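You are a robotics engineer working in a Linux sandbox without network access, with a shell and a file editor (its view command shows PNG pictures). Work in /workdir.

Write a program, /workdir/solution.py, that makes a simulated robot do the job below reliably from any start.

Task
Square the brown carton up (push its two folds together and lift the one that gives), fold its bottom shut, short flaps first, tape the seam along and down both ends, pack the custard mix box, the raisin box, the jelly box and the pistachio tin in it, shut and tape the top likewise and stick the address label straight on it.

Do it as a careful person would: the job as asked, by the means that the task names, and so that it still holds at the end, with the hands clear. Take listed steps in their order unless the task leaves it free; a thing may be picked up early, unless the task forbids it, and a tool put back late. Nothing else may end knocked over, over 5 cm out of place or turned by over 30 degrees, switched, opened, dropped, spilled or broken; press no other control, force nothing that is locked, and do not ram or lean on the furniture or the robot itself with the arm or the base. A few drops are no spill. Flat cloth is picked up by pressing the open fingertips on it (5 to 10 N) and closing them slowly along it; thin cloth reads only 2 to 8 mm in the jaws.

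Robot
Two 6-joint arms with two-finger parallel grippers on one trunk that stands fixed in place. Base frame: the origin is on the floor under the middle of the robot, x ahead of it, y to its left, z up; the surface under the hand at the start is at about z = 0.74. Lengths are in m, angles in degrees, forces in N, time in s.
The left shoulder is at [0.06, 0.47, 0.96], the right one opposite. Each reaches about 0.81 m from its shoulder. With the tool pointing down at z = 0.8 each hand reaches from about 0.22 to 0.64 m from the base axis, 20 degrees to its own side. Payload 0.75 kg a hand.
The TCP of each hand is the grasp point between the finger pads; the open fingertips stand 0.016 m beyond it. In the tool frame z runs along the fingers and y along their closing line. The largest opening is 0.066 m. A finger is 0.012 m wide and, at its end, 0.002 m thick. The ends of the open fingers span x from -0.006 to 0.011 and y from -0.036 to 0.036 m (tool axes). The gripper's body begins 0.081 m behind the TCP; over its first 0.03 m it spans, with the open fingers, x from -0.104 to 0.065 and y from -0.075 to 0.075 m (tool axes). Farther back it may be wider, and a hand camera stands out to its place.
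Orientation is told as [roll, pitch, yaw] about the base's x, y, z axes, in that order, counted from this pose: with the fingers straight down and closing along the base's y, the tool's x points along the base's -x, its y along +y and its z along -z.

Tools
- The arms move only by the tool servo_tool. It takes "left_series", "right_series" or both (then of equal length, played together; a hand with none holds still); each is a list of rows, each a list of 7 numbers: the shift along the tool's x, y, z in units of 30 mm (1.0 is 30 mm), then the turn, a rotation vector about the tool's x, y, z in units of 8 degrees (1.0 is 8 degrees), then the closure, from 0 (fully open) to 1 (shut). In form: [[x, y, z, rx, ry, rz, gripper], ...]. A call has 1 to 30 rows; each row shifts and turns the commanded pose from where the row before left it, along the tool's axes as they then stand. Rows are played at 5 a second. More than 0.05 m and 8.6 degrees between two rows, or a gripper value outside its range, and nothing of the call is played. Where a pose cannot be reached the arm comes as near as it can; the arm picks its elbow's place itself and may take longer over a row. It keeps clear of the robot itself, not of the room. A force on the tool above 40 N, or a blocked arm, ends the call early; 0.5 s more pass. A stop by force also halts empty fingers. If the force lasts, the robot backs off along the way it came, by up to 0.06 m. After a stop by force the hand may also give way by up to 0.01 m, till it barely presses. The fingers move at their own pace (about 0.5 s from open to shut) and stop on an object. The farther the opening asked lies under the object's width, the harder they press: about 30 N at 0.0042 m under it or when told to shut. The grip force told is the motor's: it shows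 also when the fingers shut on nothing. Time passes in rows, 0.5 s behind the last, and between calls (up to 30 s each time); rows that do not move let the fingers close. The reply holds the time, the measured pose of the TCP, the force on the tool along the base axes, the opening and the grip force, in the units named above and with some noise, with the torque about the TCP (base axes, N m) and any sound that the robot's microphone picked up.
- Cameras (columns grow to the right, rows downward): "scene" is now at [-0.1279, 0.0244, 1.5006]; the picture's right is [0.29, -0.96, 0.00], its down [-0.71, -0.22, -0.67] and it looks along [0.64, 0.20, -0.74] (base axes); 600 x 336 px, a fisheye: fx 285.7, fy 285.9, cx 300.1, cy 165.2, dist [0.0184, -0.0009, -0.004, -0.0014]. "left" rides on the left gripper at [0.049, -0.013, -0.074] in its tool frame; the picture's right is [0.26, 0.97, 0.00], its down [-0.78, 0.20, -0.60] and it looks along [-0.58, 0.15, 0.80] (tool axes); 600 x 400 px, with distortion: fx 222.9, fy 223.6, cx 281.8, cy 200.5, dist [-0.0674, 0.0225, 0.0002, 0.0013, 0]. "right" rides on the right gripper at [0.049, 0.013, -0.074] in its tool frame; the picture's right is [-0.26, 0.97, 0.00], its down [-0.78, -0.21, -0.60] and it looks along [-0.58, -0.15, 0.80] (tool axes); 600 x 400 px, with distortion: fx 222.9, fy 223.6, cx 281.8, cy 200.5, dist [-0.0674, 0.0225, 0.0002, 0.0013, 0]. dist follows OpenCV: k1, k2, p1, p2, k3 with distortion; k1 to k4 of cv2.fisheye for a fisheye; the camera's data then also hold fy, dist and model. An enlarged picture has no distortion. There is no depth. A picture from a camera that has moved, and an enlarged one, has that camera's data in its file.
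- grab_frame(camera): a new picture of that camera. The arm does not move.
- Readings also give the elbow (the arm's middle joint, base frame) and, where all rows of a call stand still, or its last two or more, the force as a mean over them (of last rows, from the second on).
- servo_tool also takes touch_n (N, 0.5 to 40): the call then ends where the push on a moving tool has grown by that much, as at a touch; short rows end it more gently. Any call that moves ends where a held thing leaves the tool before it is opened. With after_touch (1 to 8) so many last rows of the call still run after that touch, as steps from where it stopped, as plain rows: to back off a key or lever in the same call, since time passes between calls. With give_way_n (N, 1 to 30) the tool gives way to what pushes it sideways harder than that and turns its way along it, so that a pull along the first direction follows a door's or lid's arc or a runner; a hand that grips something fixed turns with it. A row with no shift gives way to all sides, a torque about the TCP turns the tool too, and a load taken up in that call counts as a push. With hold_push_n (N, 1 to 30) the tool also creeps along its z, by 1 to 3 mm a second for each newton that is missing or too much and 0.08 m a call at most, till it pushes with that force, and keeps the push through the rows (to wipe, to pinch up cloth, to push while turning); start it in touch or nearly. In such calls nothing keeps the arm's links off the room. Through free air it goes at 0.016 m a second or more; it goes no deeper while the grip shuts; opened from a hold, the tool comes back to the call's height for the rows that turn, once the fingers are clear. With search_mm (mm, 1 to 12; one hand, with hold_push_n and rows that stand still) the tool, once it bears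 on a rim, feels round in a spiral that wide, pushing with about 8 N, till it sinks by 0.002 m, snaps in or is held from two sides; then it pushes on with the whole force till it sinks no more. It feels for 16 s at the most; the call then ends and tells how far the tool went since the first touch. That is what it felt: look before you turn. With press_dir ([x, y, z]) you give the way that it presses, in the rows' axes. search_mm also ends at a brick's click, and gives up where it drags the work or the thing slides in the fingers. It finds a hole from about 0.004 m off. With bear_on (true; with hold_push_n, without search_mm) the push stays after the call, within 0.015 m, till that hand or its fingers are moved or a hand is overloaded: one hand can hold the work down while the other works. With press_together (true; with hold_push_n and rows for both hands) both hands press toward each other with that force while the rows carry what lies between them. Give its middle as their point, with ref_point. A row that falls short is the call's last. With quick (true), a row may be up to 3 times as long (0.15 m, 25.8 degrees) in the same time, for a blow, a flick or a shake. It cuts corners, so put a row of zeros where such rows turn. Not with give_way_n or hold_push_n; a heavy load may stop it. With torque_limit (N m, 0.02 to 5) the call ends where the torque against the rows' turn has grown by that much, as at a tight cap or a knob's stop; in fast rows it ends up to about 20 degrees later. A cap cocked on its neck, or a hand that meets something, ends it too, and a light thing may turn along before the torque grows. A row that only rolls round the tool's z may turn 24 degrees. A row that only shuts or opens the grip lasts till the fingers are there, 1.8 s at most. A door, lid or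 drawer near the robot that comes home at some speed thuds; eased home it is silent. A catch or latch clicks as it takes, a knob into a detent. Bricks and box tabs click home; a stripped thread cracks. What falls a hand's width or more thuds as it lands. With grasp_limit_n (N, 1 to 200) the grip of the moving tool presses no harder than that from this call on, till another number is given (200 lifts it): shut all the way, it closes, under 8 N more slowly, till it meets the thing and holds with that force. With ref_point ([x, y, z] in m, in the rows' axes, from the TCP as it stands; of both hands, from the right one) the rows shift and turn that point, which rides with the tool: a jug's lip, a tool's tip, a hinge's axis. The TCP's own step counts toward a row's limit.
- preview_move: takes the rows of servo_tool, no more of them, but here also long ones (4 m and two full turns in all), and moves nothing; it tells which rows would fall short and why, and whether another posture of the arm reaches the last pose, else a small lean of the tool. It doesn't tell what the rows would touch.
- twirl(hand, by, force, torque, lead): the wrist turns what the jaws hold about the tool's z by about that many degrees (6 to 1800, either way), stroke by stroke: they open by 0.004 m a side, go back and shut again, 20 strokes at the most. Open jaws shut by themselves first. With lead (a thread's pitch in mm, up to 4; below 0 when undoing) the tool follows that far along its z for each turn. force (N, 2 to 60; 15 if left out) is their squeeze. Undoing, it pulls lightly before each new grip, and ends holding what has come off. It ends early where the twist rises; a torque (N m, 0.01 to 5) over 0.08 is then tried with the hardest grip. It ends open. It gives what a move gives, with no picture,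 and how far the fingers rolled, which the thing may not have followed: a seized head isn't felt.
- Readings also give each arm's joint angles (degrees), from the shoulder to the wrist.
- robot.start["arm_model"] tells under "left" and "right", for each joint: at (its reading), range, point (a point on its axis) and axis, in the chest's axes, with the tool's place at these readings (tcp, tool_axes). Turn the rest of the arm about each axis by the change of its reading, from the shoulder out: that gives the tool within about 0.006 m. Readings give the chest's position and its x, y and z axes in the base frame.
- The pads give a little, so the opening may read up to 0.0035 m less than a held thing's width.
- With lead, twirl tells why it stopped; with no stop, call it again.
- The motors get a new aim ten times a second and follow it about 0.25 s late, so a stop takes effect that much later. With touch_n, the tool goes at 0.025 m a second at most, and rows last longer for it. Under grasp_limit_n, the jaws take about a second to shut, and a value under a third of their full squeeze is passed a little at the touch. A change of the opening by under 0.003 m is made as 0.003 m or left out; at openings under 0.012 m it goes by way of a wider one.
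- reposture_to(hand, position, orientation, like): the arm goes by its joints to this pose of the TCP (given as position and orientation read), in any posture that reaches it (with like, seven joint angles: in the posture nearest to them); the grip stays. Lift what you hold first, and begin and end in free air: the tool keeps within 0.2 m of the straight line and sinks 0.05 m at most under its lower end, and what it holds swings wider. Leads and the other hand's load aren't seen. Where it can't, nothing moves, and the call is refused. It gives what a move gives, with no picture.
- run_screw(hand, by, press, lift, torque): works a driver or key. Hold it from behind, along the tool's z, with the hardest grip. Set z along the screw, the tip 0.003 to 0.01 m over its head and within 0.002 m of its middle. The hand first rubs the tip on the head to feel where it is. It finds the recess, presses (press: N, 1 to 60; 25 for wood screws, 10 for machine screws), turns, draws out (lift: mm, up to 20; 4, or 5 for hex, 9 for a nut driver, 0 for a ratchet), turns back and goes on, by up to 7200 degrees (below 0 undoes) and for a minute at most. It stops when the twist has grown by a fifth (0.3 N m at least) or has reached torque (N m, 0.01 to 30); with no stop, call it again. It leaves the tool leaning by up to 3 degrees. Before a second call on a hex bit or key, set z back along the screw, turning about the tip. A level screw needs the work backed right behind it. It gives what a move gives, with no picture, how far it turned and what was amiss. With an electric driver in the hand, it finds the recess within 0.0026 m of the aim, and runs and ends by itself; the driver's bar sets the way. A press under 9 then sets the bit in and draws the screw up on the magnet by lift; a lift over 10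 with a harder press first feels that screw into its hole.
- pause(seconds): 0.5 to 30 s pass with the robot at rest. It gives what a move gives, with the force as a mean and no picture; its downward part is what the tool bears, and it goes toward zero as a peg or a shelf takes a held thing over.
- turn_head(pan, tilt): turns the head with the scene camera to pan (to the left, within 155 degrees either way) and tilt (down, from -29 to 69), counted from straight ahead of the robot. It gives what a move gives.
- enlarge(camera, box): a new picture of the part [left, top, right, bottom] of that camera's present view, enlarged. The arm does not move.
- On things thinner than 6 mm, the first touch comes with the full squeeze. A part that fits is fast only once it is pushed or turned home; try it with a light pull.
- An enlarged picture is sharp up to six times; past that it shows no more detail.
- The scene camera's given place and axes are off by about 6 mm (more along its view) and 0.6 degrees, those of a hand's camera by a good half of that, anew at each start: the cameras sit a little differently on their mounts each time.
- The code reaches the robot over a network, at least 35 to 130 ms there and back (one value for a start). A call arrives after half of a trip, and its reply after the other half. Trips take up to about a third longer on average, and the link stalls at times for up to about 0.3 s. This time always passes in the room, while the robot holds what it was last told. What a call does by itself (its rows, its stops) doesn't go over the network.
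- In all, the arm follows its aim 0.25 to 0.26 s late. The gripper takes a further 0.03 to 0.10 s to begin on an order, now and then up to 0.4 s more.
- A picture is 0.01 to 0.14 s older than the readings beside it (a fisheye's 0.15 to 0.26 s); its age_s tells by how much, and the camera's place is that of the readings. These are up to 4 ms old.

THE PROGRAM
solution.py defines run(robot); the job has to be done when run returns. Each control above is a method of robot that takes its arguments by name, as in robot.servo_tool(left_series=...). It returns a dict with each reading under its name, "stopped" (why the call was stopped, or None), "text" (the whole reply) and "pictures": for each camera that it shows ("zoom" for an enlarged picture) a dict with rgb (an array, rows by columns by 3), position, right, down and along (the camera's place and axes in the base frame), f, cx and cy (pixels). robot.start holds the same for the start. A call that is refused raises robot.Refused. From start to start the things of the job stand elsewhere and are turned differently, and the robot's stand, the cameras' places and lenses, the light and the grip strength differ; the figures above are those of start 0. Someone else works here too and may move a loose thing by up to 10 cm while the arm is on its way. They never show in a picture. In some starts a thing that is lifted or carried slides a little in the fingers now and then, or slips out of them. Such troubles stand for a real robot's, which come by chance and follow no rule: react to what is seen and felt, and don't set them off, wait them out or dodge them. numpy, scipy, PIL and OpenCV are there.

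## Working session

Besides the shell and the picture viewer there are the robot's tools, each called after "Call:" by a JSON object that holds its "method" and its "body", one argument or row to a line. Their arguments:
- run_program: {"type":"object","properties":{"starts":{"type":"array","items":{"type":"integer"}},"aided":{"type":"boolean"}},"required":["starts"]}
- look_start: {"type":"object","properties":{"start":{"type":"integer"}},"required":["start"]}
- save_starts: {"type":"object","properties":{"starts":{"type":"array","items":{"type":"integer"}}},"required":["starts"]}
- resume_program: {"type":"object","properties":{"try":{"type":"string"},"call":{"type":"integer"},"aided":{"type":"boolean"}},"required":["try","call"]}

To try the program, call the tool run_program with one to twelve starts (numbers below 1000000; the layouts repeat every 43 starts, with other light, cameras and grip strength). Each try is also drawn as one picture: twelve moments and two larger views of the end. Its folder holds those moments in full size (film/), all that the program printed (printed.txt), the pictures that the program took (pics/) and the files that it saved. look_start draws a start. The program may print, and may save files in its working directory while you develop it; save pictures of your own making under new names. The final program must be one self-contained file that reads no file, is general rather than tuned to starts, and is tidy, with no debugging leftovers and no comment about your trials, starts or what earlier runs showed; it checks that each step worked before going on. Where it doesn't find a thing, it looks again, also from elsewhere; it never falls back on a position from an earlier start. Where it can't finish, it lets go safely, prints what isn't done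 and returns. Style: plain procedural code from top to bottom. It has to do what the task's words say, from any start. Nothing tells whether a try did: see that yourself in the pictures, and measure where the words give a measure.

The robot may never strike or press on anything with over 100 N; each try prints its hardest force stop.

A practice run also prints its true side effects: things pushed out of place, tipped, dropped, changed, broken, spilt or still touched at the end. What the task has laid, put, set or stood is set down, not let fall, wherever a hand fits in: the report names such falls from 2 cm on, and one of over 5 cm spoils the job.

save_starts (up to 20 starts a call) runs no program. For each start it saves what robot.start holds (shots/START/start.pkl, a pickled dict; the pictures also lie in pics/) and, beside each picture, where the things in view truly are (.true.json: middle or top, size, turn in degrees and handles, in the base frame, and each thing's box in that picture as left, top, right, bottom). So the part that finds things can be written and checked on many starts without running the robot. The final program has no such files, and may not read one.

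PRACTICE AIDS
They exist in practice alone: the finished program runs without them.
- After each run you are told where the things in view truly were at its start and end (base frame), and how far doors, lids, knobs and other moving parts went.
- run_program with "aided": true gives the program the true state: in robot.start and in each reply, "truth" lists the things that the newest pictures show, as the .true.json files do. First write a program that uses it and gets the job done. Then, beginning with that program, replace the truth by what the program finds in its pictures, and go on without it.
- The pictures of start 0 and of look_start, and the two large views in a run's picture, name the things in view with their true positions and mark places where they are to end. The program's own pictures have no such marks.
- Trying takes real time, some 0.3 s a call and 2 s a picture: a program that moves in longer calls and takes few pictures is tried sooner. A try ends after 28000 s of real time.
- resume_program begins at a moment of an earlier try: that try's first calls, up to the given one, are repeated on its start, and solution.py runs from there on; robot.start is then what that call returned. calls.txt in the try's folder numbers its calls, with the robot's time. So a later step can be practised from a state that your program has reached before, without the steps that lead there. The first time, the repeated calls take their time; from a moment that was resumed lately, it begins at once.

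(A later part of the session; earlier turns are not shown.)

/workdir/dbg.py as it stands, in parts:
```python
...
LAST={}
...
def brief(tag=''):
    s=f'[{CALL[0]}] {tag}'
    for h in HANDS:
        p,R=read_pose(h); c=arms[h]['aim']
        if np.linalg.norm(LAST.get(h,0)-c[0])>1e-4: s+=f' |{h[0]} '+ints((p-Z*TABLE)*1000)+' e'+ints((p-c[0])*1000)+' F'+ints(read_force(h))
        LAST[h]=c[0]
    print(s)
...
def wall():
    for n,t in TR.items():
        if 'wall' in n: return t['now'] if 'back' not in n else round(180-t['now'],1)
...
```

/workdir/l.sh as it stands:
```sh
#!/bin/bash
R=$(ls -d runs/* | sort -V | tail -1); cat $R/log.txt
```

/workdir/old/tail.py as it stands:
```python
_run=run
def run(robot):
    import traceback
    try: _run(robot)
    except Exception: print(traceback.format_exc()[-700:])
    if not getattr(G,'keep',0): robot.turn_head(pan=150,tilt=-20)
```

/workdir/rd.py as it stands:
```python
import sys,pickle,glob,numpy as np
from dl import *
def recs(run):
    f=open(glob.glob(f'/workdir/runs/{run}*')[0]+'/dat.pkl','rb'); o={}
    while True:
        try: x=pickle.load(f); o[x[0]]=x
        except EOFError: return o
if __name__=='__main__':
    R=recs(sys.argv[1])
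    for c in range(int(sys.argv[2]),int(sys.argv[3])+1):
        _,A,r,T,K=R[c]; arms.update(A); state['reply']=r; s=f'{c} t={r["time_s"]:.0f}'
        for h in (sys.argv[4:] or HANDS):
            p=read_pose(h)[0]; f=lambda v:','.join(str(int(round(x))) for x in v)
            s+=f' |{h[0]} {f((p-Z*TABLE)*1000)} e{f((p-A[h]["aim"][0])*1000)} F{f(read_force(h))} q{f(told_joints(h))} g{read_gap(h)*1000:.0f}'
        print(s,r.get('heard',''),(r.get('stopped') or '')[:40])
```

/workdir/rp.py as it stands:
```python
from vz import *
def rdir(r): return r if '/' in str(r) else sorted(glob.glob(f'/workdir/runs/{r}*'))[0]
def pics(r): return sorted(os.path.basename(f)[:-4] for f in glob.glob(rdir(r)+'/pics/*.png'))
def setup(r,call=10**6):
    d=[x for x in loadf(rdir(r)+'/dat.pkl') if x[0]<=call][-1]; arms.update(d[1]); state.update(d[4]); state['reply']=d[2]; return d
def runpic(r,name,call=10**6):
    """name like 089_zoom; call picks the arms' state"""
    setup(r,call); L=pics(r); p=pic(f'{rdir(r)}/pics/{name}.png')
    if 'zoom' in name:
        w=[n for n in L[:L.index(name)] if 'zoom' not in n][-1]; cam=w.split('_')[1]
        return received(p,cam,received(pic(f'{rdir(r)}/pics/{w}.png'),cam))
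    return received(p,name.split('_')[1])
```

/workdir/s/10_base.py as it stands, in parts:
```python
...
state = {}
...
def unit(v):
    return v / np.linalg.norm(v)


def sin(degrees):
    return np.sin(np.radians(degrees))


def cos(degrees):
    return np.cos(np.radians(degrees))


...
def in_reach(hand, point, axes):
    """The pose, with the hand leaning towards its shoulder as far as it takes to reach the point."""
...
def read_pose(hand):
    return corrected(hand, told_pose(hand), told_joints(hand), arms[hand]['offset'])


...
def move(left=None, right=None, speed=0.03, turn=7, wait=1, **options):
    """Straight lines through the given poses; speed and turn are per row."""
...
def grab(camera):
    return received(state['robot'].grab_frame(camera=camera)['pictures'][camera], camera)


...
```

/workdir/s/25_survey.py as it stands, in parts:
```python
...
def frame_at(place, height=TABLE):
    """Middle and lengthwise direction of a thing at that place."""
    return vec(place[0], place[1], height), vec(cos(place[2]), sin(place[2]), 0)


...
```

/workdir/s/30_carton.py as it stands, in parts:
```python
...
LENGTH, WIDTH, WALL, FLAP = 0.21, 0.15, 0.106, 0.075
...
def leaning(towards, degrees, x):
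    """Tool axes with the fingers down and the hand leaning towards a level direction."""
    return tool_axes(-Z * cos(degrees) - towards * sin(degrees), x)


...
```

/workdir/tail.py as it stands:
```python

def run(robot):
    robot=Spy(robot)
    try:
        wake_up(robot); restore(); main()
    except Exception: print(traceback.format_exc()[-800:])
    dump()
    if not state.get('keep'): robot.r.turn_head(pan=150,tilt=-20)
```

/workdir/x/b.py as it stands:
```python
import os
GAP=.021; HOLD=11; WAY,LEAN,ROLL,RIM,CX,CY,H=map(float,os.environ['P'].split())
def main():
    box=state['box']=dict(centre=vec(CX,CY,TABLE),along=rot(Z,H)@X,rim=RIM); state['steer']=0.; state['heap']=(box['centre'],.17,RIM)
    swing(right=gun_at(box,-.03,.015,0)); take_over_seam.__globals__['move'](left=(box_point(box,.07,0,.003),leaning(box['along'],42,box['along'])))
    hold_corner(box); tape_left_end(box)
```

```bash
cd /workdir && sed -i 's/runs\/{run}\*/runs\/{run}/' rd.py && sed -i "s/def rdir(r): .*/def rdir(r): return r if '\/' in str(r) else sorted(glob.glob(f'\/workdir\/runs\/{r}*'))[0]/" rp.py && python3 rd.py 080_start15 72 76 | cut -c1-100; cat > x/c.py <<'E'
def main():
    place=state['places']['carton']
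    middle, along = frame_at(place); ahead=np.cross(along,Z)
    left_fold, right_fold = middle + along * 0.18, middle - along * 0.18
    def left_at(point, tilt=22): return in_reach('left', point, leaning(along, tilt, -ahead))
    def right_at(point, tilt=35): return point, leaning(-along, tilt, -ahead)
    def rep(t):
        LAST.clear(); brief(f'{t} w={wall()} span={np.linalg.norm(read_pose("left")[0]-read_pose("right")[0])*1000:.0f}')
    grab('scene')
    move(left_at(left_fold+along*0.012+Z*0.001), right_at(right_fold-along*0.012+Z*0.01), speed=0.008, free=False); rep('low')
    for force in (3,12,16,20,24):
        move(left_at(left_fold+along*0.003+Z*0.001), right_at(right_fold+Z*0.01), speed=0.004, wait=2, push={'left':-along*force-Z*(2+force*.2),'right':along*force}, free=False); rep(force)
        if force>3:
            for angle in (9,0):
                fold = left_fold - along * (LENGTH + WIDTH * cos(angle)) + Z * (0.01 + WIDTH * sin(angle))
                move(left_at(left_fold+along*0.003+Z*0.001), right_at(fold), speed=0.008, push={'left':-along*force-Z*(2+force*.2),'right':unit(left_fold-fold)*force}, free=False); rep(f'{force} {angle}')
                if wall()>6: return
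E
./b.py k,c 080_start14 93
```

```text
72 t=148 |l 383,-48,149 e-2,-2,-1 F-5,7,0 q53,44,54,18,65,42 g0 |r 356,-425,151 e0,4,1 F1,0,2 q-16,2
73 t=150 |l 384,-46,22 e-1,0,2 F1,0,2 q53,53,62,22,48,36 g0 |r 357,-425,22 e1,4,2 F-2,1,3 q-15,24,13
74 t=150 |l 384,-46,22 e-1,0,2 F1,0,2 q53,53,62,22,48,36 g0 |r 357,-425,22 e1,4,2 F-2,1,3 q-15,24,13
75 t=150 |l 384,-46,22 e-1,0,2 F1,0,2 q53,53,62,22,48,36 g0 |r 357,-425,22 e1,4,2 F-2,1,3 q-15,24,13
76 t=151 |l 384,-47,2 e-1,-1,0 F-4,6,2 q52,56,62,23,47,34 g0 |r 356,-427,8 e0,2,0 F-2,1,3 q-16,26,13
resume 080_start14 93
```

Call:
{"method": "resume_program", "body": {
  "try": "080_start14",
  "call": 93,
  "aided": true
}}

```text
start 14: the program ran to its end; ended at 190 s after 6 calls; force stops 0; side effects: kit carton is still touched; kit carton back is still touched; kit carton left is still touched; picture: runs/081_start14/film.png
truly, at the start (base frame, m): custard mix box middle [0.311, 0.326, 0.771], turned -169.0 degrees; brown carton inside top [0.351, -0.057, 0.818], turned 7.0 degrees; raisin box middle [0.321, 0.217, 0.765], turned -169.0 degrees; jelly box middle [0.44, 0.234, 0.764], turned -85.0 degrees; pistachio tin middle [0.434, 0.344, 0.771], turned -172.0 degrees; address label middle [0.619, 0.224, 0.815], turned -114.0 degrees; brown carton left wall middle [0.315, -0.014, 0.748], turned to 2.0 degrees (shut 90.0, open 0.0); brown carton left bottom flap middle [0.326, -0.101, 0.748], turned to 0.0 degrees (shut 90.0, open 0.0); brown carton front bottom flap middle [0.356, -0.101, 0.742], turned to 0.0 degrees (shut 90.0, open 0.0); brown carton left top flap middle [0.305, 0.073, 0.748], turned to 0.0 degrees (shut 90.0, open 0.0); brown carton front top flap middle [0.334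, 0.08, 0.742], turned to 0.0 degrees (shut 90.0, open 0.0); goods board middle [0.374, 0.275, 0.745], turned -172.0 degrees; brown carton back wall middle [0.494, 0.007, 0.751], turned to 178.0 degrees (shut 90.0, open 0.0); brown carton back bottom flap middle [0.505, -0.083, 0.751], turned to 0.0 degrees (shut 90.0, open 0.0); brown carton back top flap middle [0.483, 0.098, 0.751], turned to 0.0 degrees (shut 90.0, open 0.0); label feeder middle [0.643, 0.213, 0.777], turned -114.0 degrees
truly, at the end (base frame, m): brown carton middle [0.399, -0.037, 0.742], turned -98.0 degrees; custard mix box middle [0.311, 0.326, 0.771], turned -169.0 degrees; brown carton inside top [0.353, -0.03, 0.818], turned -98.0 degrees; raisin box middle [0.321, 0.217, 0.765], turned -169.0 degrees; jelly box middle [0.44, 0.234, 0.764], turned -85.0 degrees; pistachio tin middle [0.434, 0.344, 0.771], turned -172.0 degrees; address label middle [0.619, 0.224, 0.815], turned -114.0 degrees; brown carton left wall middle [0.404, -0.005, 0.761], turned to 11.9 degrees (shut 90.0, open 0.0); brown carton right wall middle [0.374, -0.214, 0.757], turned to 11.8 degrees (shut 90.0, open 0.0); brown carton back wall middle [0.379, -0.182, 0.776], turned to 168.2 degrees (shut 90.0, open 0.0); brown carton left bottom flap middle [0.317, 0.007, 0.761], turned to 0.0 degrees (shut 90.0, open 0.0); brown carton left top flap middle [0.491, -0.017, 0.761], turned to 0.0 degrees (shut 90.0, open 0.0); brown carton right bottom flap middle [0.288, -0.201, 0.757], turned to -0.0 degrees (shut 90.0, open 0.0); brown carton front bottom flap middle [0.309, -0.024, 0.742], turned to 0.1 degrees (shut 90.0, open 0.0); brown carton front top flap middle [0.49, -0.05, 0.742], turned to 0.1 degrees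 (shut 90.0, open 0.0); brown carton back bottom flap middle [0.288, -0.169, 0.776], turned to 0.4 degrees (shut 90.0, open 0.0)
truly, parts that move: brown carton left wall turns from 90 (shut) to 0 (open) degrees: 2 at the start, 2 to 11.9 on the way, 11.9 at the end; brown carton left bottom flap turns from 90 (shut) to 0 (open) degrees: 0 at the start, 0 to 0 on the way, 0 at the end; brown carton front bottom flap turns from 90 (shut) to 0 (open) degrees: 0 at the start, 0 to 0.1 on the way, 0.1 at the end; brown carton left top flap turns from 90 (shut) to 0 (open) degrees: 0 at the start, 0 to 0 on the way, 0 at the end; brown carton front top flap turns from 90 (shut) to 0 (open) degrees: 0 at the start, 0 to 0.1 on the way, 0.1 at the end; brown carton back wall turns from 90 (shut) to 0 (open) degrees: 178 at the start, 168.2 to 178 on the way, 168.2 at the end; brown carton back bottom flap turns from 90 (shut) to 0 (open) degrees: 0 at the start, 0 to 0.7 on the way, 0.4 at the end; brown carton back top flap turns from 90 (shut) to 0 (open) degrees: 0 at the start, 0 to 1 on the way, 0.5 at the end
```

```bash
cd /workdir && ./l.sh | cut -c1-150; sed -n '/== 10/,$p' runs/080_start7/log.txt | cut -c1-150 | head -14; sed -n '/== 10/,$p' runs/080_start1/log.txt | cut -c1-150 | head -5; grep -B3 'NOT TAPED' runs/080_start[17]/log.txt | cut -c1-150;  grep -h ' tape ' runs/080_start[059]/log.txt | grep -v == | cut -c1-100
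```

```text
[2] low w=2.0 span=384 |l 418,83,1 e2,1,0 F1,0,3 |r 359,-297,9 e-3,2,-1 F0,0,2
[3] 3 w=2.0 span=365 |l 416,74,0 e1,2,-1 F-3,8,4 |r 363,-286,11 e0,1,1 F-4,-5,4
[4] 12 w=2.1 span=364 |l 416,74,0 e1,2,-1 F-2,18,6 |r 364,-286,11 e1,1,1 F-3,-14,0
[5] 12 9 w=11.8 span=363 |l 416,74,0 e1,2,-1 F-2,16,6 |r 364,-283,36 e0,2,3 F2,-12,-4
== 10 stick the label on [540] t=1135.0
[542] seen 41 scene 367,-211 [124.   -1.9] 0.80 151
[542] stands l=90 r=90 f=90 b=90 w=90.0 c=378,-212,748 -54
[544] seen 42 scene 578,70 [-8.8] 0.99 72
  lies [ 0.3 -0.1] 1.0 56
  lies [ 2.6 -1.1] 0.59 13
[560] seen 43 scene 574,-48 [-0.6] 0.14 10
[563] seen 44 scene 443,-79 [-55.7] 0.30 24
[566] seen 45 left 489,27 [-27.7] 0.24 18
[571] seen 46 right 517,-8 [-45.9] 0.26 24
TROUBLE [573] stick the label on: the label is not to be seen find:639<take_label:1538<label_carton:1659<attempt:1686
[584] seen 47 scene 367,-211 [124.   -1.8] 0.80 150
[584] stands l=90 r=90 f=90 b=90 w=90.0 c=378,-212,748 -54
[586] seen 48 scene 204,-86 [21.8] 0.04 3
== 10 stick the label on [517] t=1070.7
[519] seen 40 scene 364,-221 [122.5  -1.9] 0.83 126
[519] stands l=90 r=90 f=90 b=90 w=89.5 c=362,-223,748 -58
[521] seen 41 scene 545,194 [-31.] 0.96 76
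TROUBLE [521] stick the label on: the right hand cannot reach [0.502 0.219 0.875] swing:282<take_label:1522<label_carton:1659<attempt:1686
runs/080_start1/log.txt-  tape 0.41 [1.2 1.2 1.2 1.2 1.2 1.2 1.1 1.1 1.1 1.1 1.1 1.1 1.1 1.1]
runs/080_start1/log.txt-  tape 0.47 [0.6 0.6 0.6 0.6 0.6]
runs/080_start1/log.txt-  tape 0.47 [1.1 1.1 1.1 1.  1.1]
runs/080_start1/log.txt:NOT TAPED
--
runs/080_start7/log.txt-  tape 0.45 [1.2 0.4 0.4 0.4 0.5 1.3 1.3 1.2 1.3 1.3 1.3 1.3 1.3 1.3]
runs/080_start7/log.txt-  tape 0.49 [0.7 0.7 0.7 0.7 0.7]
runs/080_start7/log.txt-  tape 0.48 [1. 1. 1. 1. 1.]
runs/080_start7/log.txt:NOT TAPED
--
runs/080_start7/log.txt-  tape 0.45 [1.2 0.4 0.4 0.4 0.4 0.4 1.2 0.4 0.4 0.4 0.9 1.2 1.2 1.2]
runs/080_start7/log.txt-  tape 0.5 [0.7 0.8 0.7 0.5 0.5]
runs/080_start7/log.txt-  tape 0.51 [0.9 0.9 0.9 0.9 0.9]
runs/080_start7/log.txt:NOT TAPED
  tape 0.41 [1.1 1.2 1.1 1.1 1.2 1.2 1.2 1.2 1.2 1.1 1.2 1.1 1.1 1.1]
  tape 0.46 [0.6 0.6 0.6 0.6 0.6]
  tape 0.46 [1.  1.1 1.  1.  1. ]
  tape 0.42 [1.1 1.1 1.1 1.1 1.1 1.1 1.1 1.1 1.1 1.1 1.1 1.2 1.1 1.1]
  tape 0.47 [0.7 0.7 0.7 0.7 0.7]
  tape 0.47 [0.7 0.9 0.9 0.9 0.9]
  tape 0.41 [1.2 1.2 1.2 1.2 1.1 1.2 1.2 1.2 1.2 1.2 1.2 1.2 1.2 1.2]
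  tape 0.46 [0.7 0.7 0.7 0.7 0.7]
  tape 0.47 [0.9 0.9 1.  0.9 1. ]
  tape 0.41 [1.1 1.2 1.2 1.2 1.2 1.2 1.2 1.2 1.1 1.2 1.1 1.2 1.2 1.2]
  tape 0.46 [0.7 0.7 0.7 0.7 0.7]
  tape 0.48 [0.9 0.9 0.9 0.9 0.9]
  tape 0.42 [1.2 1.2 1.2 1.2 1.2 1.2 1.2 1.2 1.2 1.2 1.2 1.2 1.2 1.2]
  tape 0.48 [0.7 0.7 0.7 0.7 0.7]
  tape 0.52 [1.1 1.  1.1 1.1 1. ]
  tape 0.43 [1.2 1.2 1.2 1.2 1.2 1.2 1.2 1.2 1.1 1.1 1.2 1.1 1.1 1.2]
  tape 0.49 [0.7 0.7 0.7 0.7 0.8]
  tape 0.48 [0.9 0.9 0.9 0.9 0.8]
```

```bash
cd /workdir && wc -l s/*.py && cat s/10_base.py s/20_vision.py
```

```text
  399 s/10_base.py
  246 s/20_vision.py
  132 s/25_survey.py
  392 s/30_carton.py
  217 s/40_tape.py
   92 s/50_pack.py
   97 s/60_label.py
  109 s/70_job.py
 1684 total
import cv2
import numpy as np
from scipy import ndimage, optimize
from scipy.spatial.transform import Rotation

X, Y, Z = np.eye(3)
HANDS = ('left', 'right')
SIDE = {'left': 1, 'right': -1}
TABLE = 0.74

state = {}
arms = {}


# ---------------------------------------------------------------- geometry

def vec(*values):
    return np.array(values, float)


def unit(v):
    return v / np.linalg.norm(v)


def sin(degrees):
    return np.sin(np.radians(degrees))


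def cos(degrees):
    return np.cos(np.radians(degrees))


def rot(axis, degrees):
    return Rotation.from_rotvec(unit(axis) * np.radians(degrees)).as_matrix()


def rotvec(matrix):
    return np.degrees(Rotation.from_matrix(matrix).as_rotvec())


def heading(v):
    return np.degrees(np.arctan2(v[1], v[0]))


def wrap(degrees, period=360):
    return (degrees + period / 2) % period - period / 2


def tool_axes(z, x):
    """Tool axes with the fingers along z and the camera's side towards x."""
    z = unit(z)
    x = unit(x - z * (z @ x))
    return np.column_stack([x, np.cross(z, x), z])


# ---------------------------------------------------------------- arm model
# A pose is (place of the fingertips, tool axes).

DOWN = np.diag([-1.0, 1.0, -1.0])
UPPER_ARM, FOREARM, HAND, TIP = 0.3059, 0.3, 0.2157, 0.016
JOINT_LOW = vec(-172, -102, 5, -172, -103, -172)
JOINT_HIGH = vec(172, 68, 175, 172, 124, 172)
JOINT_LAG = vec(0.1, 0.66, 0.37, 0.2, 0.22, 0.15)
JOINT_STIFFNESS = vec(68, 240, 220, 55, 70, 10)
OUTLINE = np.array([(x, side * y, z) for side in (-1, 1) for x, y, z in (
    (0, 0.036, 0), (0.066, 0.025, -0.086), (0.066, 0.025, -0.116), (0, 0.08, -0.097), (0, 0.08, -0.141),
    (-0.106, 0.025, -0.097), (-0.106, 0.025, -0.166), (0.03, 0.03, -0.25), (-0.03, 0.03, -0.25))])


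def shoulder(hand):
    return vec(0.06, 0.47 * SIDE[hand], 0.96)


def joint_signs(hand):
    return vec(-SIDE[hand], 1, 1, -SIDE[hand], 1, -SIDE[hand])


def chain(hand, joints):
    """Pose, joint axes and points on those axes at these joint angles."""
    q = joints * joint_signs(hand)
    waist = rot(Z, q[0])
    elbow = shoulder(hand) + waist @ rot(Y, q[1] + 11.31) @ Z * UPPER_ARM
    forearm = waist @ rot(Y, q[1] + q[2] - 90)
    wrist = elbow + forearm @ X * FOREARM
    bent = forearm @ rot(X, q[3]) @ rot(Y, q[4])
    axes = np.array([Z, waist @ Y, waist @ Y, forearm @ X, bent @ Y, bent @ X])
    points = np.array([shoulder(hand), shoulder(hand), elbow, wrist, wrist, wrist])
    pose = (wrist + bent @ X * HAND, bent @ rot(X, q[5]) @ rot(Y, -90) @ DOWN)
    return pose, axes * joint_signs(hand)[:, None], points


def flip(joints):
    """The same pose with the wrist bent the other way."""
    return joints * vec(1, 1, 1, 1, -1, 1) + vec(0, 0, 0, 180, 0, 180)


def solve(hand, pose, near=None):
    """Joint angles for a pose: nearest to `near`, else with the wrist bent down."""
    wrist = pose[0] - HAND * pose[1][:, 2] - shoulder(hand)
    out, far = np.hypot(wrist[0], wrist[1]), np.linalg.norm(wrist)
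    if far > UPPER_ARM + FOREARM - 0.004:
        return None
    lean = np.arctan2(out, wrist[2]) - np.arccos(
        (UPPER_ARM ** 2 + far ** 2 - FOREARM ** 2) / (2 * UPPER_ARM * far))
    pitch = np.degrees(np.arctan2(UPPER_ARM * np.cos(lean) - wrist[2], out - UPPER_ARM * np.sin(lean)))
    lift = np.degrees(lean) - 11.31
    rest = (rot(Z, heading(wrist)) @ rot(Y, pitch)).T @ pose[1] @ DOWN @ rot(Y, 90)
    roll, bend, twist = Rotation.from_matrix(rest).as_euler('XYX', degrees=True)
    q = vec(heading(wrist), lift, pitch + 90 - lift, roll, bend, twist) * joint_signs(hand)
    if near is None:
        return q
    return min((near + wrap(c - near) for c in (q, flip(q))), key=lambda c: np.abs(c - near).sum())


def allowed(joints):
    return joints is not None and (joints > JOINT_LOW).all() and (joints < JOINT_HIGH).all()


def in_reach(hand, point, axes):
    """The pose, with the hand leaning towards its shoulder as far as it takes to reach the point."""
    back = shoulder(hand) - point
    for lean in range(46):
        leant = rot(np.cross(back, axes[:, 2]), lean) @ axes
        if np.linalg.norm(back + leant[:, 2] * HAND) < 0.582:
            break
    return point, leant


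# ---------------------------------------------------------------- moving

def note(reply):
    state.update(reply=reply, heard=state['heard'] + reply.get('heard', ''))
    return reply


def told_joints(hand):
    return np.delete(state['reply'][hand + '_joint angles'], 2)


def told_pose(hand):
    axes = Rotation.from_euler('xyz', state['reply'][hand + '_orientation'], degrees=True).as_matrix() @ DOWN
    return vec(*state['reply'][hand + '_position']) + axes[:, 2] * TIP, axes


def corrected(hand, pose, joints, offset):
    """Where a pose that rides on the hand truly is, when the joints stand off their readings by `offset`."""
    (told, told_axes), (true, true_axes) = chain(hand, joints)[0], chain(hand, joints + offset)[0]
    turn = true_axes @ told_axes.T
    return true + turn @ (pose[0] - told), turn @ pose[1]


def read_joints(hand):
    return told_joints(hand) + arms[hand]['offset']


def read_pose(hand):
    return corrected(hand, told_pose(hand), told_joints(hand), arms[hand]['offset'])


def read_gap(hand):
    return state['reply'][hand + '_finger_gap']


def read_force(hand):
    return vec(*state['reply'][hand + '_force'])


def rest_at_reading(hand):
    arms[hand].update(aim=read_pose(hand), sent=told_pose(hand), joints=read_joints(hand), way=np.zeros(6))


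def wake_up(robot):
    state.update(robot=robot, heard='', heap=(np.zeros(3), 0, 0),
                 mounts={camera: np.zeros(6) for camera in HANDS + ('scene',)})
    note(robot.start)
    for hand in HANDS:
        arms[hand] = {'grip': 0.0, 'sag': vec(0, -0.3, 0.05, 0, -0.14, 0), 'push': np.zeros(3),
                      'point': np.zeros(3), 'load': np.zeros((1, 3)), 'offset': np.zeros(6), 'holds': None}
        rest_at_reading(hand)


def step_count(a, b, speed, turn):
    steps = max(np.linalg.norm(b[0] - a[0]) / speed, np.linalg.norm(rotvec(a[1].T @ b[1])) / turn)
    return max(1, int(np.ceil(steps - 1e-6)))


def between(a, b, share):
    turn = Rotation.from_rotvec(np.radians(rotvec(a[1].T @ b[1])) * share).as_matrix()
    return a[0] + (b[0] - a[0]) * share, a[1] @ turn


def row_between(a, b, grip):
    shift = (b[0] - b[1][:, 2] * TIP) - (a[0] - a[1][:, 2] * TIP)
    return [float(v) for v in (*(a[1].T @ shift / 0.03), *(rotvec(a[1].T @ b[1]) / 8), grip)]


def commands(hand, path, push):
    """Poses that lead the soft, sticking joints along the path while the tip pushes."""
    arm = arms[hand]
    joints, way, poses = arm['joints'], arm['way'].copy(), []
    mark = read_joints(hand) if not arm['push'].any() and not push.any() else joints
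    for count, pose in enumerate(path, 1):
        joints = solve(hand, pose, joints)
        if not allowed(joints):
            raise RuntimeError(f'the {hand} hand cannot reach {np.round(pose[0], 3)}')
        moving = np.abs(joints - mark) > 0.15
        way, mark = np.where(moving, np.sign(joints - mark), way), np.where(moving, joints, mark)
        _, axes, points = chain(hand, joints)
        force = arm['push'] + (push - arm['push']) * count / len(path)
        give = np.degrees(np.cross(axes, pose[0] + pose[1] @ arm['point'] - points) @ force / JOINT_STIFFNESS)
        poses.append(chain(hand, joints - arm['offset'] + way * JOINT_LAG + arm['sag'] + give)[0])
    return poses, joints, way


def play(paths, free=True, push=None, **options):
    """Plays one pose a row, and tells whether it got through untouched. In free air the lag is learned as sag."""
    push = {hand: (push or {}).get(hand, np.zeros(3)) for hand in paths}
    plans = {hand: commands(hand, paths[hand], push[hand]) for hand in paths}
    rows = {hand: [] for hand in paths}
    last = {hand: arms[hand]['sent'] for hand in paths}
    for index in range(len(next(iter(paths.values())))):
        steps = max(step_count(last[hand], plans[hand][0][index], 0.046, 8.4) for hand in paths)
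        for hand in paths:
            poses = [between(last[hand], plans[hand][0][index], k / steps) for k in range(steps + 1)]
            rows[hand] += [row_between(a, b, arms[hand]['grip']) for a, b in zip(poses, poses[1:])]
            last[hand] = poses[-1]
    for first in range(0, len(next(iter(rows.values()))), 30):
        series = {hand + '_series': rows[hand][first:first + 30] for hand in paths}
        reply = note(state['robot'].servo_tool(**series, **options))
        if reply['stopped']:
            for hand in paths:
                rest_at_reading(hand)
                arms[hand]['push'] = np.zeros(3)
            if 'touch_n' in options:
                return False
            raise RuntimeError(f"a move was {reply['stopped']}")
    for hand in paths:
        arm = arms[hand]
        arm.update(aim=paths[hand][-1], sent=last[hand], joints=plans[hand][1], way=plans[hand][2], push=push[hand])
        lag = arm['joints'] - read_joints(hand)
        if free and not push[hand].any() and np.abs(lag).max() < 6:
            arm['sag'] = arm['sag'] + 0.8 * np.clip(lag, -2.5, 2.5)
    return True


def as_lists(left, right):
    goals = {hand: goal for hand, goal in zip(HANDS, (left, right)) if goal is not None}
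    goals = {hand: goal if isinstance(goal, list) else [goal] for hand, goal in goals.items()}
    longest = max(len(goal) for goal in goals.values())
    return {hand: goal + goal[-1:] * (longest - len(goal)) for hand, goal in goals.items()}


def move(left=None, right=None, speed=0.03, turn=7, wait=1, **options):
    """Straight lines through the given poses; speed and turn are per row."""
    goals = as_lists(left, right)
    paths = {hand: [arms[hand]['aim']] for hand in goals}
    for stage in zip(*goals.values()):
        steps = max(step_count(paths[hand][-1], goal, speed, turn) for hand, goal in zip(goals, stage))
        for hand, goal in zip(goals, stage):
            start = paths[hand][-1]
            paths[hand] += [between(start, goal, k / steps) for k in range(1, steps + 1)]
    return play({hand: path[1:] + path[-1:] * wait for hand, path in paths.items()}, **options)


def clears(hand, joints):
    """Whether the hand and its load pass over the things on the table."""
    place, axes = chain(hand, joints)[0]
    points = place + np.vstack([OUTLINE, arms[hand]['load']]) @ axes.T
    middle, radius, top = state['heap']
    near = np.linalg.norm((points - middle)[:, :2], axis=1) < radius
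    return (points[:, 2] > TABLE + np.where(near, max(top + 0.025, 0.11), 0.11)).all()


def swing(left=None, right=None, turn=7, wait=1, flipped=(), **options):
    """Even joint motion to the given poses: up, over the things on the table and down."""
    goals = {hand: goal for hand, goal in zip(HANDS, (left, right)) if goal is not None}
    ends, paths = {}, {}
    for hand, goal in goals.items():
        end = solve(hand, goal)
        ends[hand] = wrap(flip(end)) if hand in flipped and end is not None else end
        if not allowed(ends[hand]):
            raise RuntimeError(f'the {hand} hand cannot reach {np.round(goal[0], 3)}')
    steps = max(max(step_count(arms[hand]['aim'], goal, 0.03, turn),
                    int(np.abs(ends[hand] - arms[hand]['joints']).max() / turn) + 1) for hand, goal in goals.items())
    lift = vec(0, -1.5, 0, 0, 0, 0)
    for hand in goals:
        line = np.linspace(arms[hand]['joints'], ends[hand], steps + 1)
        need = np.array([next((k for k in range(30) if clears(hand, q + lift * k) or not allowed(q + lift * (k + 1))), 30)
                         for q in line])
        need = (need[None] - np.abs(np.arange(steps + 1)[None] - np.arange(steps + 1)[:, None])).max(1)
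        route = [line[0] + lift * k for k in range(2, need[0], 2)] + list(line + need[:, None] * lift)
        paths[hand] = [chain(hand, q)[0] for q in route + [line[-1] + lift * k for k in range(need[-1] - 1, -1, -2)]]
        paths[hand].append(goals[hand])
    longest = max(len(path) for path in paths.values()) + wait - 1
    play({hand: path + path[-1:] * (longest - len(path)) for hand, path in paths.items()}, **options)
    for hand in goals:
        if np.abs(read_joints(hand) - ends[hand]).max() > 45:
            reposture(hand, ends[hand])


def reposture(hand, joints):
    told = joints - arms[hand]['offset']
    place, axes = chain(hand, told)[0]
    note(state['robot'].reposture_to(
        hand=hand, position=(place - axes[:, 2] * TIP).tolist(), like=np.insert(told, 2, 0).tolist(),
        orientation=Rotation.from_matrix(axes @ DOWN).as_euler('xyz', degrees=True).tolist()))
    arms[hand].update(aim=chain(hand, joints)[0], sent=(place, axes), joints=joints, way=np.zeros(6))


def shifted(hand, shift):
    return arms[hand]['aim'][0] + shift, arms[hand]['aim'][1]


def settle(*hands):
    """Takes out what is left of the lag, in free air."""
    for _ in range(2):
        late = [h for h in hands if np.linalg.norm(read_pose(h)[0] - arms[h]['aim'][0]) > 0.002]
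        if late:
            move(**{hand: arms[hand]['aim'] for hand in late})


def jaws(left=None, right=None, **options):
    """Sets the closure, 0 open to 1 shut, and leaves the arms as they are."""
    series = {}
    for hand, closure in zip(HANDS, (left, right)):
        if closure is not None:
            arms[hand]['grip'] = float(closure)
            series[hand + '_series'] = [[0.0] * 6 + [float(closure)]]
    if note(state['robot'].servo_tool(**series, **options))['stopped']:
        for name in series:
            rest_at_reading(name.split('_')[0])


def release(hand, closure=0):
    jaws(**{hand: closure})
    arms[hand].update(holds=None, point=np.zeros(3), load=np.zeros((1, 3)))


def pause(seconds):
    note(state['robot'].pause(seconds=seconds))


# ---------------------------------------------------------------- cameras

def turn_head(pan, tilt):
    note(state['robot'].turn_head(pan=float(pan), tilt=float(tilt)))


def placed(picture, mount, offset=None):
    """The picture with its camera where it truly is; a mount is a shift and a turn in the camera's own axes."""
    pose = picture['told']
    if picture['camera'] in HANDS:
        pose = corrected(picture['camera'], pose, picture['joints'], offset)
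    frame = pose[1] @ picture['frame']
    axes = frame @ Rotation.from_rotvec(np.radians(mount[3:])).as_matrix() @ frame.T @ pose[1]
    return dict(picture, position=pose[0] + frame @ mount[:3], right=axes[:, 0], down=axes[:, 1], along=axes[:, 2])


def received(picture, camera, whole=None):
    axes = np.column_stack([picture['right'], picture['down'], picture['along']])
    axes = Rotation.from_matrix(axes).as_matrix()
    picture = dict(picture, camera=camera, told=(vec(*picture['position']), axes),
                   frame=np.eye(3) if whole is None else axes.T @ whole['told'][1],
< truncated lines 374-384 >
...p.asarray(points) - picture['position']
    x, y, z = offset @ picture['right'], offset @ picture['down'], offset @ picture['along']
    k = picture.get('dist')
    if picture.get('model') == 'fisheye':
        radius = np.hypot(x, y) + 1e-12
        angle = np.arctan2(radius, z)
        scale = angle * np.polyval([k[3], k[2], k[1], k[0], 1], angle ** 2) / radius
        a, b = x * scale, y * scale
    else:
        a, b = x / np.maximum(z, 1e-3), y / np.maximum(z, 1e-3)
        if picture.get('model') == 'radial':
            r2 = np.minimum(a * a + b * b, 6)
            scale = np.polyval([k[4], k[1], k[0], 1], r2)
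            a, b = (a * scale + 2 * k[2] * a * b + k[3] * (r2 + 2 * a * a),
                    b * scale + k[2] * (r2 + 2 * b * b) + 2 * k[3] * a * b)
    return np.stack([picture['cx'] + picture['f'] * a, picture['cy'] + picture.get('fy', picture['f']) * b], -1)


def enlarge(picture, point, radius):
    """A sharper picture of what lies within that radius of a point."""
    height, width = picture['rgb'].shape[:2]
    half = np.clip(radius * picture['f'] / np.linalg.norm(point - picture['position']), 20, height / 2 - 1)
    u, v = np.clip(project(picture, point), half, (width - half, height - half))
    box = [int(u - half), int(v - half), int(u + half), int(v + half)]
    zoom = state['robot'].enlarge(camera=picture['camera'], box=box)['pictures']['zoom']
    return received(zoom, picture['camera'], picture)
# ---------------------------------------------------------------- seeing
# A shape is a list of (colour, corners) pairs, each a convex solid.

HUES = {'brown': (67, 13, 0.24), 'yellow': (82, 9, 0.6), 'red': (36, 12, 0.45), 'orange': (67, 12, 0.62),
        'green': (150, 32, 0.16), 'purple': (-31, 35, 0.14)}


def in_view(picture, points):
    height, width = picture['rgb'].shape[:2]
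    pixels = project(picture, points)
    offset = points - picture['position']
    ahead = offset @ picture['along'] > 0.25 * np.linalg.norm(offset, axis=-1)
    return pixels, ahead & (pixels > 0).all(-1) & (pixels < (width - 1, height - 1)).all(-1)


def sample(image, pixels):
    flat = pixels.reshape(-1, 2)
    return ndimage.map_coordinates(image, [flat[:, 1], flat[:, 0]], order=1, cval=np.nan).reshape(pixels.shape[:-1])


def table_colour(picture):
    grid = np.stack(np.meshgrid(np.arange(0.22, 0.62, 0.01), np.arange(-0.55, 0.45, 0.01), [TABLE]), -1).reshape(-1, 3)
    pixels, seen = in_view(picture, grid)
    if seen.sum() < 40:
        return vec(215, 182, 146)
    colours = picture['rgb'][pixels[seen, 1].astype(int), pixels[seen, 0].astype(int)].astype(float)
    return np.median(colours[colours.min(1) >= 0.8 * np.percentile(colours.min(1), 95)], 0)


def develop(picture, white=None):
    """Adds hue, saturation and brightness, all counted from the colour of the table."""
    picture = dict(picture, white=table_colour(picture) if white is None else white)
    light = cv2.GaussianBlur(picture['rgb'].astype(np.float32), (0, 0), 0.7) / picture['white'].astype(np.float32)
    red, green, blue = np.moveaxis(np.log(light + 0.04), -1, 0)
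    a, b = (red - green) / 2 ** 0.5, (red + green - 2 * blue) / 6 ** 0.5
    picture.update(hue=np.degrees(np.arctan2(b, a)), saturation=np.hypot(a, b), value=light.max(-1), pale=light.min(-1))
    return picture


def likeness(picture, colour):
    """How much each pixel looks like that colour, 0 to 1."""
    if colour == 'white':
        return np.clip(picture['pale'] / 0.3 - 1, 0, 1) * np.clip(2 - picture['saturation'] / 0.11, 0, 1)
    if colour not in picture:
        hue, spread, strength = HUES[colour]
        picture[colour] = (np.clip(2 - np.abs(wrap(picture['hue'] - hue)) / spread * 1.2, 0, 1)
                           * np.clip(picture['saturation'] / strength * 1.3 - 0.55, 0, 1)
                           * np.clip(picture['value'] / 0.06 - 1, 0, 1))
        if colour == 'brown':
            picture[colour] *= np.clip((0.75 - picture['saturation']) / 0.1, 0, 1)
    return picture[colour]


def block(middle, along, size):
    """Corners of an upright block with its top's middle at that point."""
    return np.array([middle + along * size[0] * a + np.cross(along, Z) * size[1] * b - Z * size[2] * c
                     for a in (-0.5, 0.5) for b in (-0.5, 0.5) for c in (0, 1)])


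def drum(middle, axis, radius, length):
    """Corners of a cylinder that reaches from that point against its axis."""
    spoke = unit(np.cross(axis, vec(0.6, 0.7, 0.4))) * radius
    ring = np.array([middle + spoke * cos(a) + np.cross(axis, spoke) * sin(a) for a in range(0, 360, 15)])
    return np.vstack([ring, ring - axis * length])


def contour(picture, shape, spacing):
    """Points along the shape's outline, as (solid, corner, next corner, share), with their outward normals."""
    hulls, found, normals = [], [], []
    for _, corners in shape:
        offset = corners - picture['position']
        flat = np.stack([offset @ picture['right'], offset @ picture['down']], -1)
        flat = (flat / np.maximum(offset @ picture['along'], 0.01)[:, None] * picture['f']).astype(np.float32)
        hulls.append((flat, cv2.convexHull(flat, returnPoints=False)[:, 0]))
    for number, (flat, order) in enumerate(hulls):
        corners = shape[number][1]
        for i, j in zip(order, np.roll(order, -1)):
            count = min(40, max(1, int(np.linalg.norm(flat[j] - flat[i]) / spacing)))
            shares = (np.arange(count) + 0.5) / count
            points = corners[i] + shares[:, None] * (corners[j] - corners[i])
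            pixels, seen = in_view(picture, points)
            way = project(picture, points + (corners[j] - corners[i]) * 0.01) - pixels
            normal = way[:, ::-1] * (1, -1) / (np.linalg.norm(way, axis=1, keepdims=True) + 1e-9)
            depths = (corners[[i, j]] - picture['position']) @ picture['along']
            for share, out, inside in zip(shares, normal, seen):
                k = share * depths[1] / (depths[0] + share * (depths[1] - depths[0]))
                spot = tuple(map(float, flat[i] + k * (flat[j] - flat[i]) + out * 2))
                if inside and not any(cv2.pointPolygonTest(other[hull], spot, False) > 0
                                      for n, (other, hull) in enumerate(hulls) if n != number):
                    found.append((number, i, j, share))
                    normals.append(out)
    return found, np.array(normals).reshape(-1, 2)


def contour_points(shape, found):
    first = np.cumsum([0] + [len(corners) for _, corners in shape])
    corners = np.vstack([corners for _, corners in shape])
    number, i, j = np.array(found)[:, :3].astype(int).T
    share = np.array(found)[:, 3:]
    return corners[first[number] + i] * (1 - share) + corners[first[number] + j] * share


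def match_edges(picture, shape, reach):
    """For each point of the outline, the nearby pixel where the shape's colour ends."""
    depth = np.linalg.norm(shape[0][1].mean(0) - picture['position'])
    found, normals = contour(picture, shape, max(2.5, 0.004 * picture['f'] / depth))
    if not found:
        return [], normals, normals, 0
    points = contour_points(shape, found)
    pixels = project(picture, points)
    scale = picture['f'] / np.linalg.norm(points - picture['position'], axis=1)
    reach = np.maximum(2.0, reach * scale)
    steps = np.arange(-np.ceil(reach.max()) - 4, np.ceil(reach.max()) + 4.1, 0.5)
    lines = pixels[:, None] + normals[:, None] * steps[:, None]
    profiles = np.zeros(lines.shape[:2])
    for number, (colour, _) in enumerate(shape):
        mine = np.array([entry[0] == number for entry in found])
        profiles[mine] = sample(likeness(picture, colour), lines[mine])
    fall = -ndimage.gaussian_filter1d(profiles, 2.4, order=1, mode='nearest') * 6
    score = np.nan_to_num(fall) * (np.abs(steps) <= reach[:, None]) * (1 - 0.3 * np.abs(steps) / reach[:, None])
    best = np.clip(score.argmax(1), 1, len(steps) - 8)
    rows = np.arange(len(found))
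    before, peak, after = (np.nan_to_num(fall[rows, best + k]) for k in (-1, 0, 1))
    offset = steps[best] + 0.25 * np.clip((after - before) / np.maximum(2 * peak - before - after, 1e-6), -1, 1)
    lit = sample(picture['value'], lines[rows, best + 7]) > 0.3
    hidden = ~(sample(picture['value'], pixels + normals * 3) > 0.3)
    if shape[0][0] == 'white':
        lit, hidden = True, ~(sample(picture['value'], pixels - normals * 3) > 0.3)
    good = (peak > 0.35) & lit
    return ([entry for entry, keep in zip(found, good) if keep], (normals / np.hypot(0.8, 0.0011 * scale)[:, None])[good],
            (pixels + normals * offset[:, None])[good], int((good | ~hidden).sum()))


def fit(scene, guess, spread, reaches=(0.02, 0.012, 0.006, 0.004)):
    """Moves the numbers of a scene, a function that gives (picture, shape) pairs, till the outlines fit.

    Gives the numbers, and the share and the count of the outline's visible points that lie on an edge.
    """
    guess, spread = np.array(guess, float), np.array(spread, float)
    numbers, close, visible = guess, 0, 1
    for reach in reaches:
        matches = [match_edges(picture, shape, reach) for picture, shape in scene(numbers)]

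        def misses(values):
            return np.concatenate([np.zeros(0)] + [
                ((project(picture, contour_points(shape, found)) - targets) * normals).sum(1)
                for (picture, shape), (found, normals, targets, _) in zip(scene(values), matches) if found])

        now = misses(numbers)
        slopes = np.column_stack([(misses(numbers + step * 0.01) - now) / 0.01 for step in np.diag(spread)])
        for _ in range(5):
            weights = 0.3 / (1 + (now / (reach * 200)) ** 2)
            step = np.linalg.solve(slopes.T @ (slopes * weights[:, None]) + np.eye(len(guess)),
                                   slopes.T @ (now * weights) + (numbers - guess) / spread)
            numbers = numbers - step * spread
            now = misses(numbers)
        close, visible = int((np.abs(now) < 1.5).sum()), max(1, sum(match[3] for match in matches))
    return numbers, close / visible, close


def search(picture, shape_at, middle, reach, headings):
    """The places within reach where the shape's colours fill its outline best, one for each heading, best first."""
    eye, found = picture['position'], []
    corners = np.vstack([corners for _, corners in shape_at(vec(*middle[:2], headings[0]))])
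    level, size = corners[:, 2].mean(), np.linalg.norm(corners[:, :2] - middle[:2], axis=1).max() * 1.7
    cell = max(size / 45, reach / 120)
    half, span = int(size / cell), int(reach / cell)
    marks = np.arange(-half - span, half + span + 1) * cell
    grid = np.stack(np.meshgrid(middle[0] + marks, middle[1] + marks, [level], indexing='ij'), -1)[:, :, 0]
    pixels, seen = in_view(picture, grid)
    within = (np.linalg.norm(grid[..., :2] - middle[:2], axis=-1) < reach) & (np.abs(grid[..., 0] - 0.42) < 0.23)
    plans = {}
    for angle in headings:
        masks, scores = {}, 0
        for colour, corners in shape_at(vec(*middle[:2], angle)):
            cast = eye[:2] + (corners - eye)[:, :2] * (level - eye[2]) / (corners[:, 2:] - eye[2])
            cells = np.round((cast - middle[:2])[:, ::-1] / cell + half).astype(np.int32)
            cv2.fillConvexPoly(masks.setdefault(colour, np.zeros((2 * half + 1,) * 2, np.float32)), cv2.convexHull(cells), 1)
        for colour, mask in masks.items():
            if colour not in plans:
                plans[colour] = (np.nan_to_num(sample(likeness(picture, colour), pixels)) * seen).astype(np.float32)
            ring = cv2.dilate(mask, np.ones((9, 9))) - np.max(list(masks.values()), 0)
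            ring = np.maximum(ring, 0)
            scores = scores + cv2.filter2D(plans[colour], -1, mask / mask.sum() - 0.7 * ring / ring.sum()) / len(masks)
        best = np.unravel_index(np.where(within, scores, -1).argmax(), scores.shape)
        found.append((scores[best], vec(*grid[best][:2], angle)))
    return sorted(found, key=lambda entry: -entry[0])


def spot(picture, shape_at, middle, reach, headings):
    """Where the shape roughly is in this picture, or None."""
    for _ in range(2):
        score, middle = search(picture, shape_at, middle, reach, headings)[0]
        reach = min(reach, 0.05)
    return middle if score > 0.15 else None


def close_up(picture, shape):
    corners = np.vstack([corners for _, corners in shape])
    middle = (corners.min(0) + corners.max(0)) / 2
    return enlarge(picture, middle, np.linalg.norm(corners - middle, axis=1).max() + 0.03)


def measure(pictures, shape_at, guess, spread, reaches=(0.014, 0.008, 0.005, 0.003)):
    return fit(lambda numbers: [(picture, shape_at(numbers)) for picture in pictures], guess, spread, reaches)


def sight(camera, shape_at, guess, spread, reach, headings, least=0.4):
    """The numbers of a shape, which begin with its place, from one new picture; None if it isn't seen well."""
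    picture = grab(camera)
    place = spot(picture, lambda place: shape_at(np.append(place, guess[3:])), guess, reach, headings)
    if place is None:
        return None
    guess = np.append(place, guess[3:])
    if camera == 'scene':
        picture = close_up(picture, shape_at(guess))
    numbers, share, count = measure([picture], shape_at, guess, spread)
    seen(picture, shape_at, numbers, share, count)
    return numbers if share > least and count > 10 else None


def find(what, shape_at, guess, spread=(0.01, 0.01, 5), reach=0.13, headings=None, least=0.4):
    """Looks with the head; if that fails, again with the arms aside, and then with a hand's camera."""
    headings = guess[2] + np.arange(-42, 43, 6) if headings is None else headings
    numbers = sight('scene', shape_at, guess, spread, reach, headings, least)
    if numbers is None:
        park(*[hand for hand in HANDS if not arms[hand]['holds']])
        numbers = sight('scene', shape_at, guess, spread, reach + 0.08, headings, least)
    for hand in HANDS[::1 if guess[1] > 0 else -1]:
        if numbers is None and not arms[hand]['holds']:
            point = vec(guess[0], guess[1], TABLE + 0.05)
            view = looking_at(hand, point, unit(shoulder(hand) - point + Z * 0.9), 0.4, point - shoulder(hand))
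            if allowed(solve(hand, view)):
                swing(**{hand: view}, wait=3)
                numbers = sight(hand, shape_at, guess, spread, reach, headings, least + 0.2)
                park(hand)
    if numbers is None:
        raise RuntimeError(f'the {what} is not to be seen')
    return numbers


def looking_at(hand, point, back, distance, side):
    """The pose whose camera looks at a point from the direction `back`, with the camera's side towards `side`."""
    camera, view = vec(0.049, -0.013 * SIDE[hand], -0.074 - TIP), vec(-0.58, 0.15 * SIDE[hand], 0.8)
    axes = tool_axes(-back, side) @ tool_axes(view, X).T
    return point + unit(back) * distance - axes @ camera, axes
```

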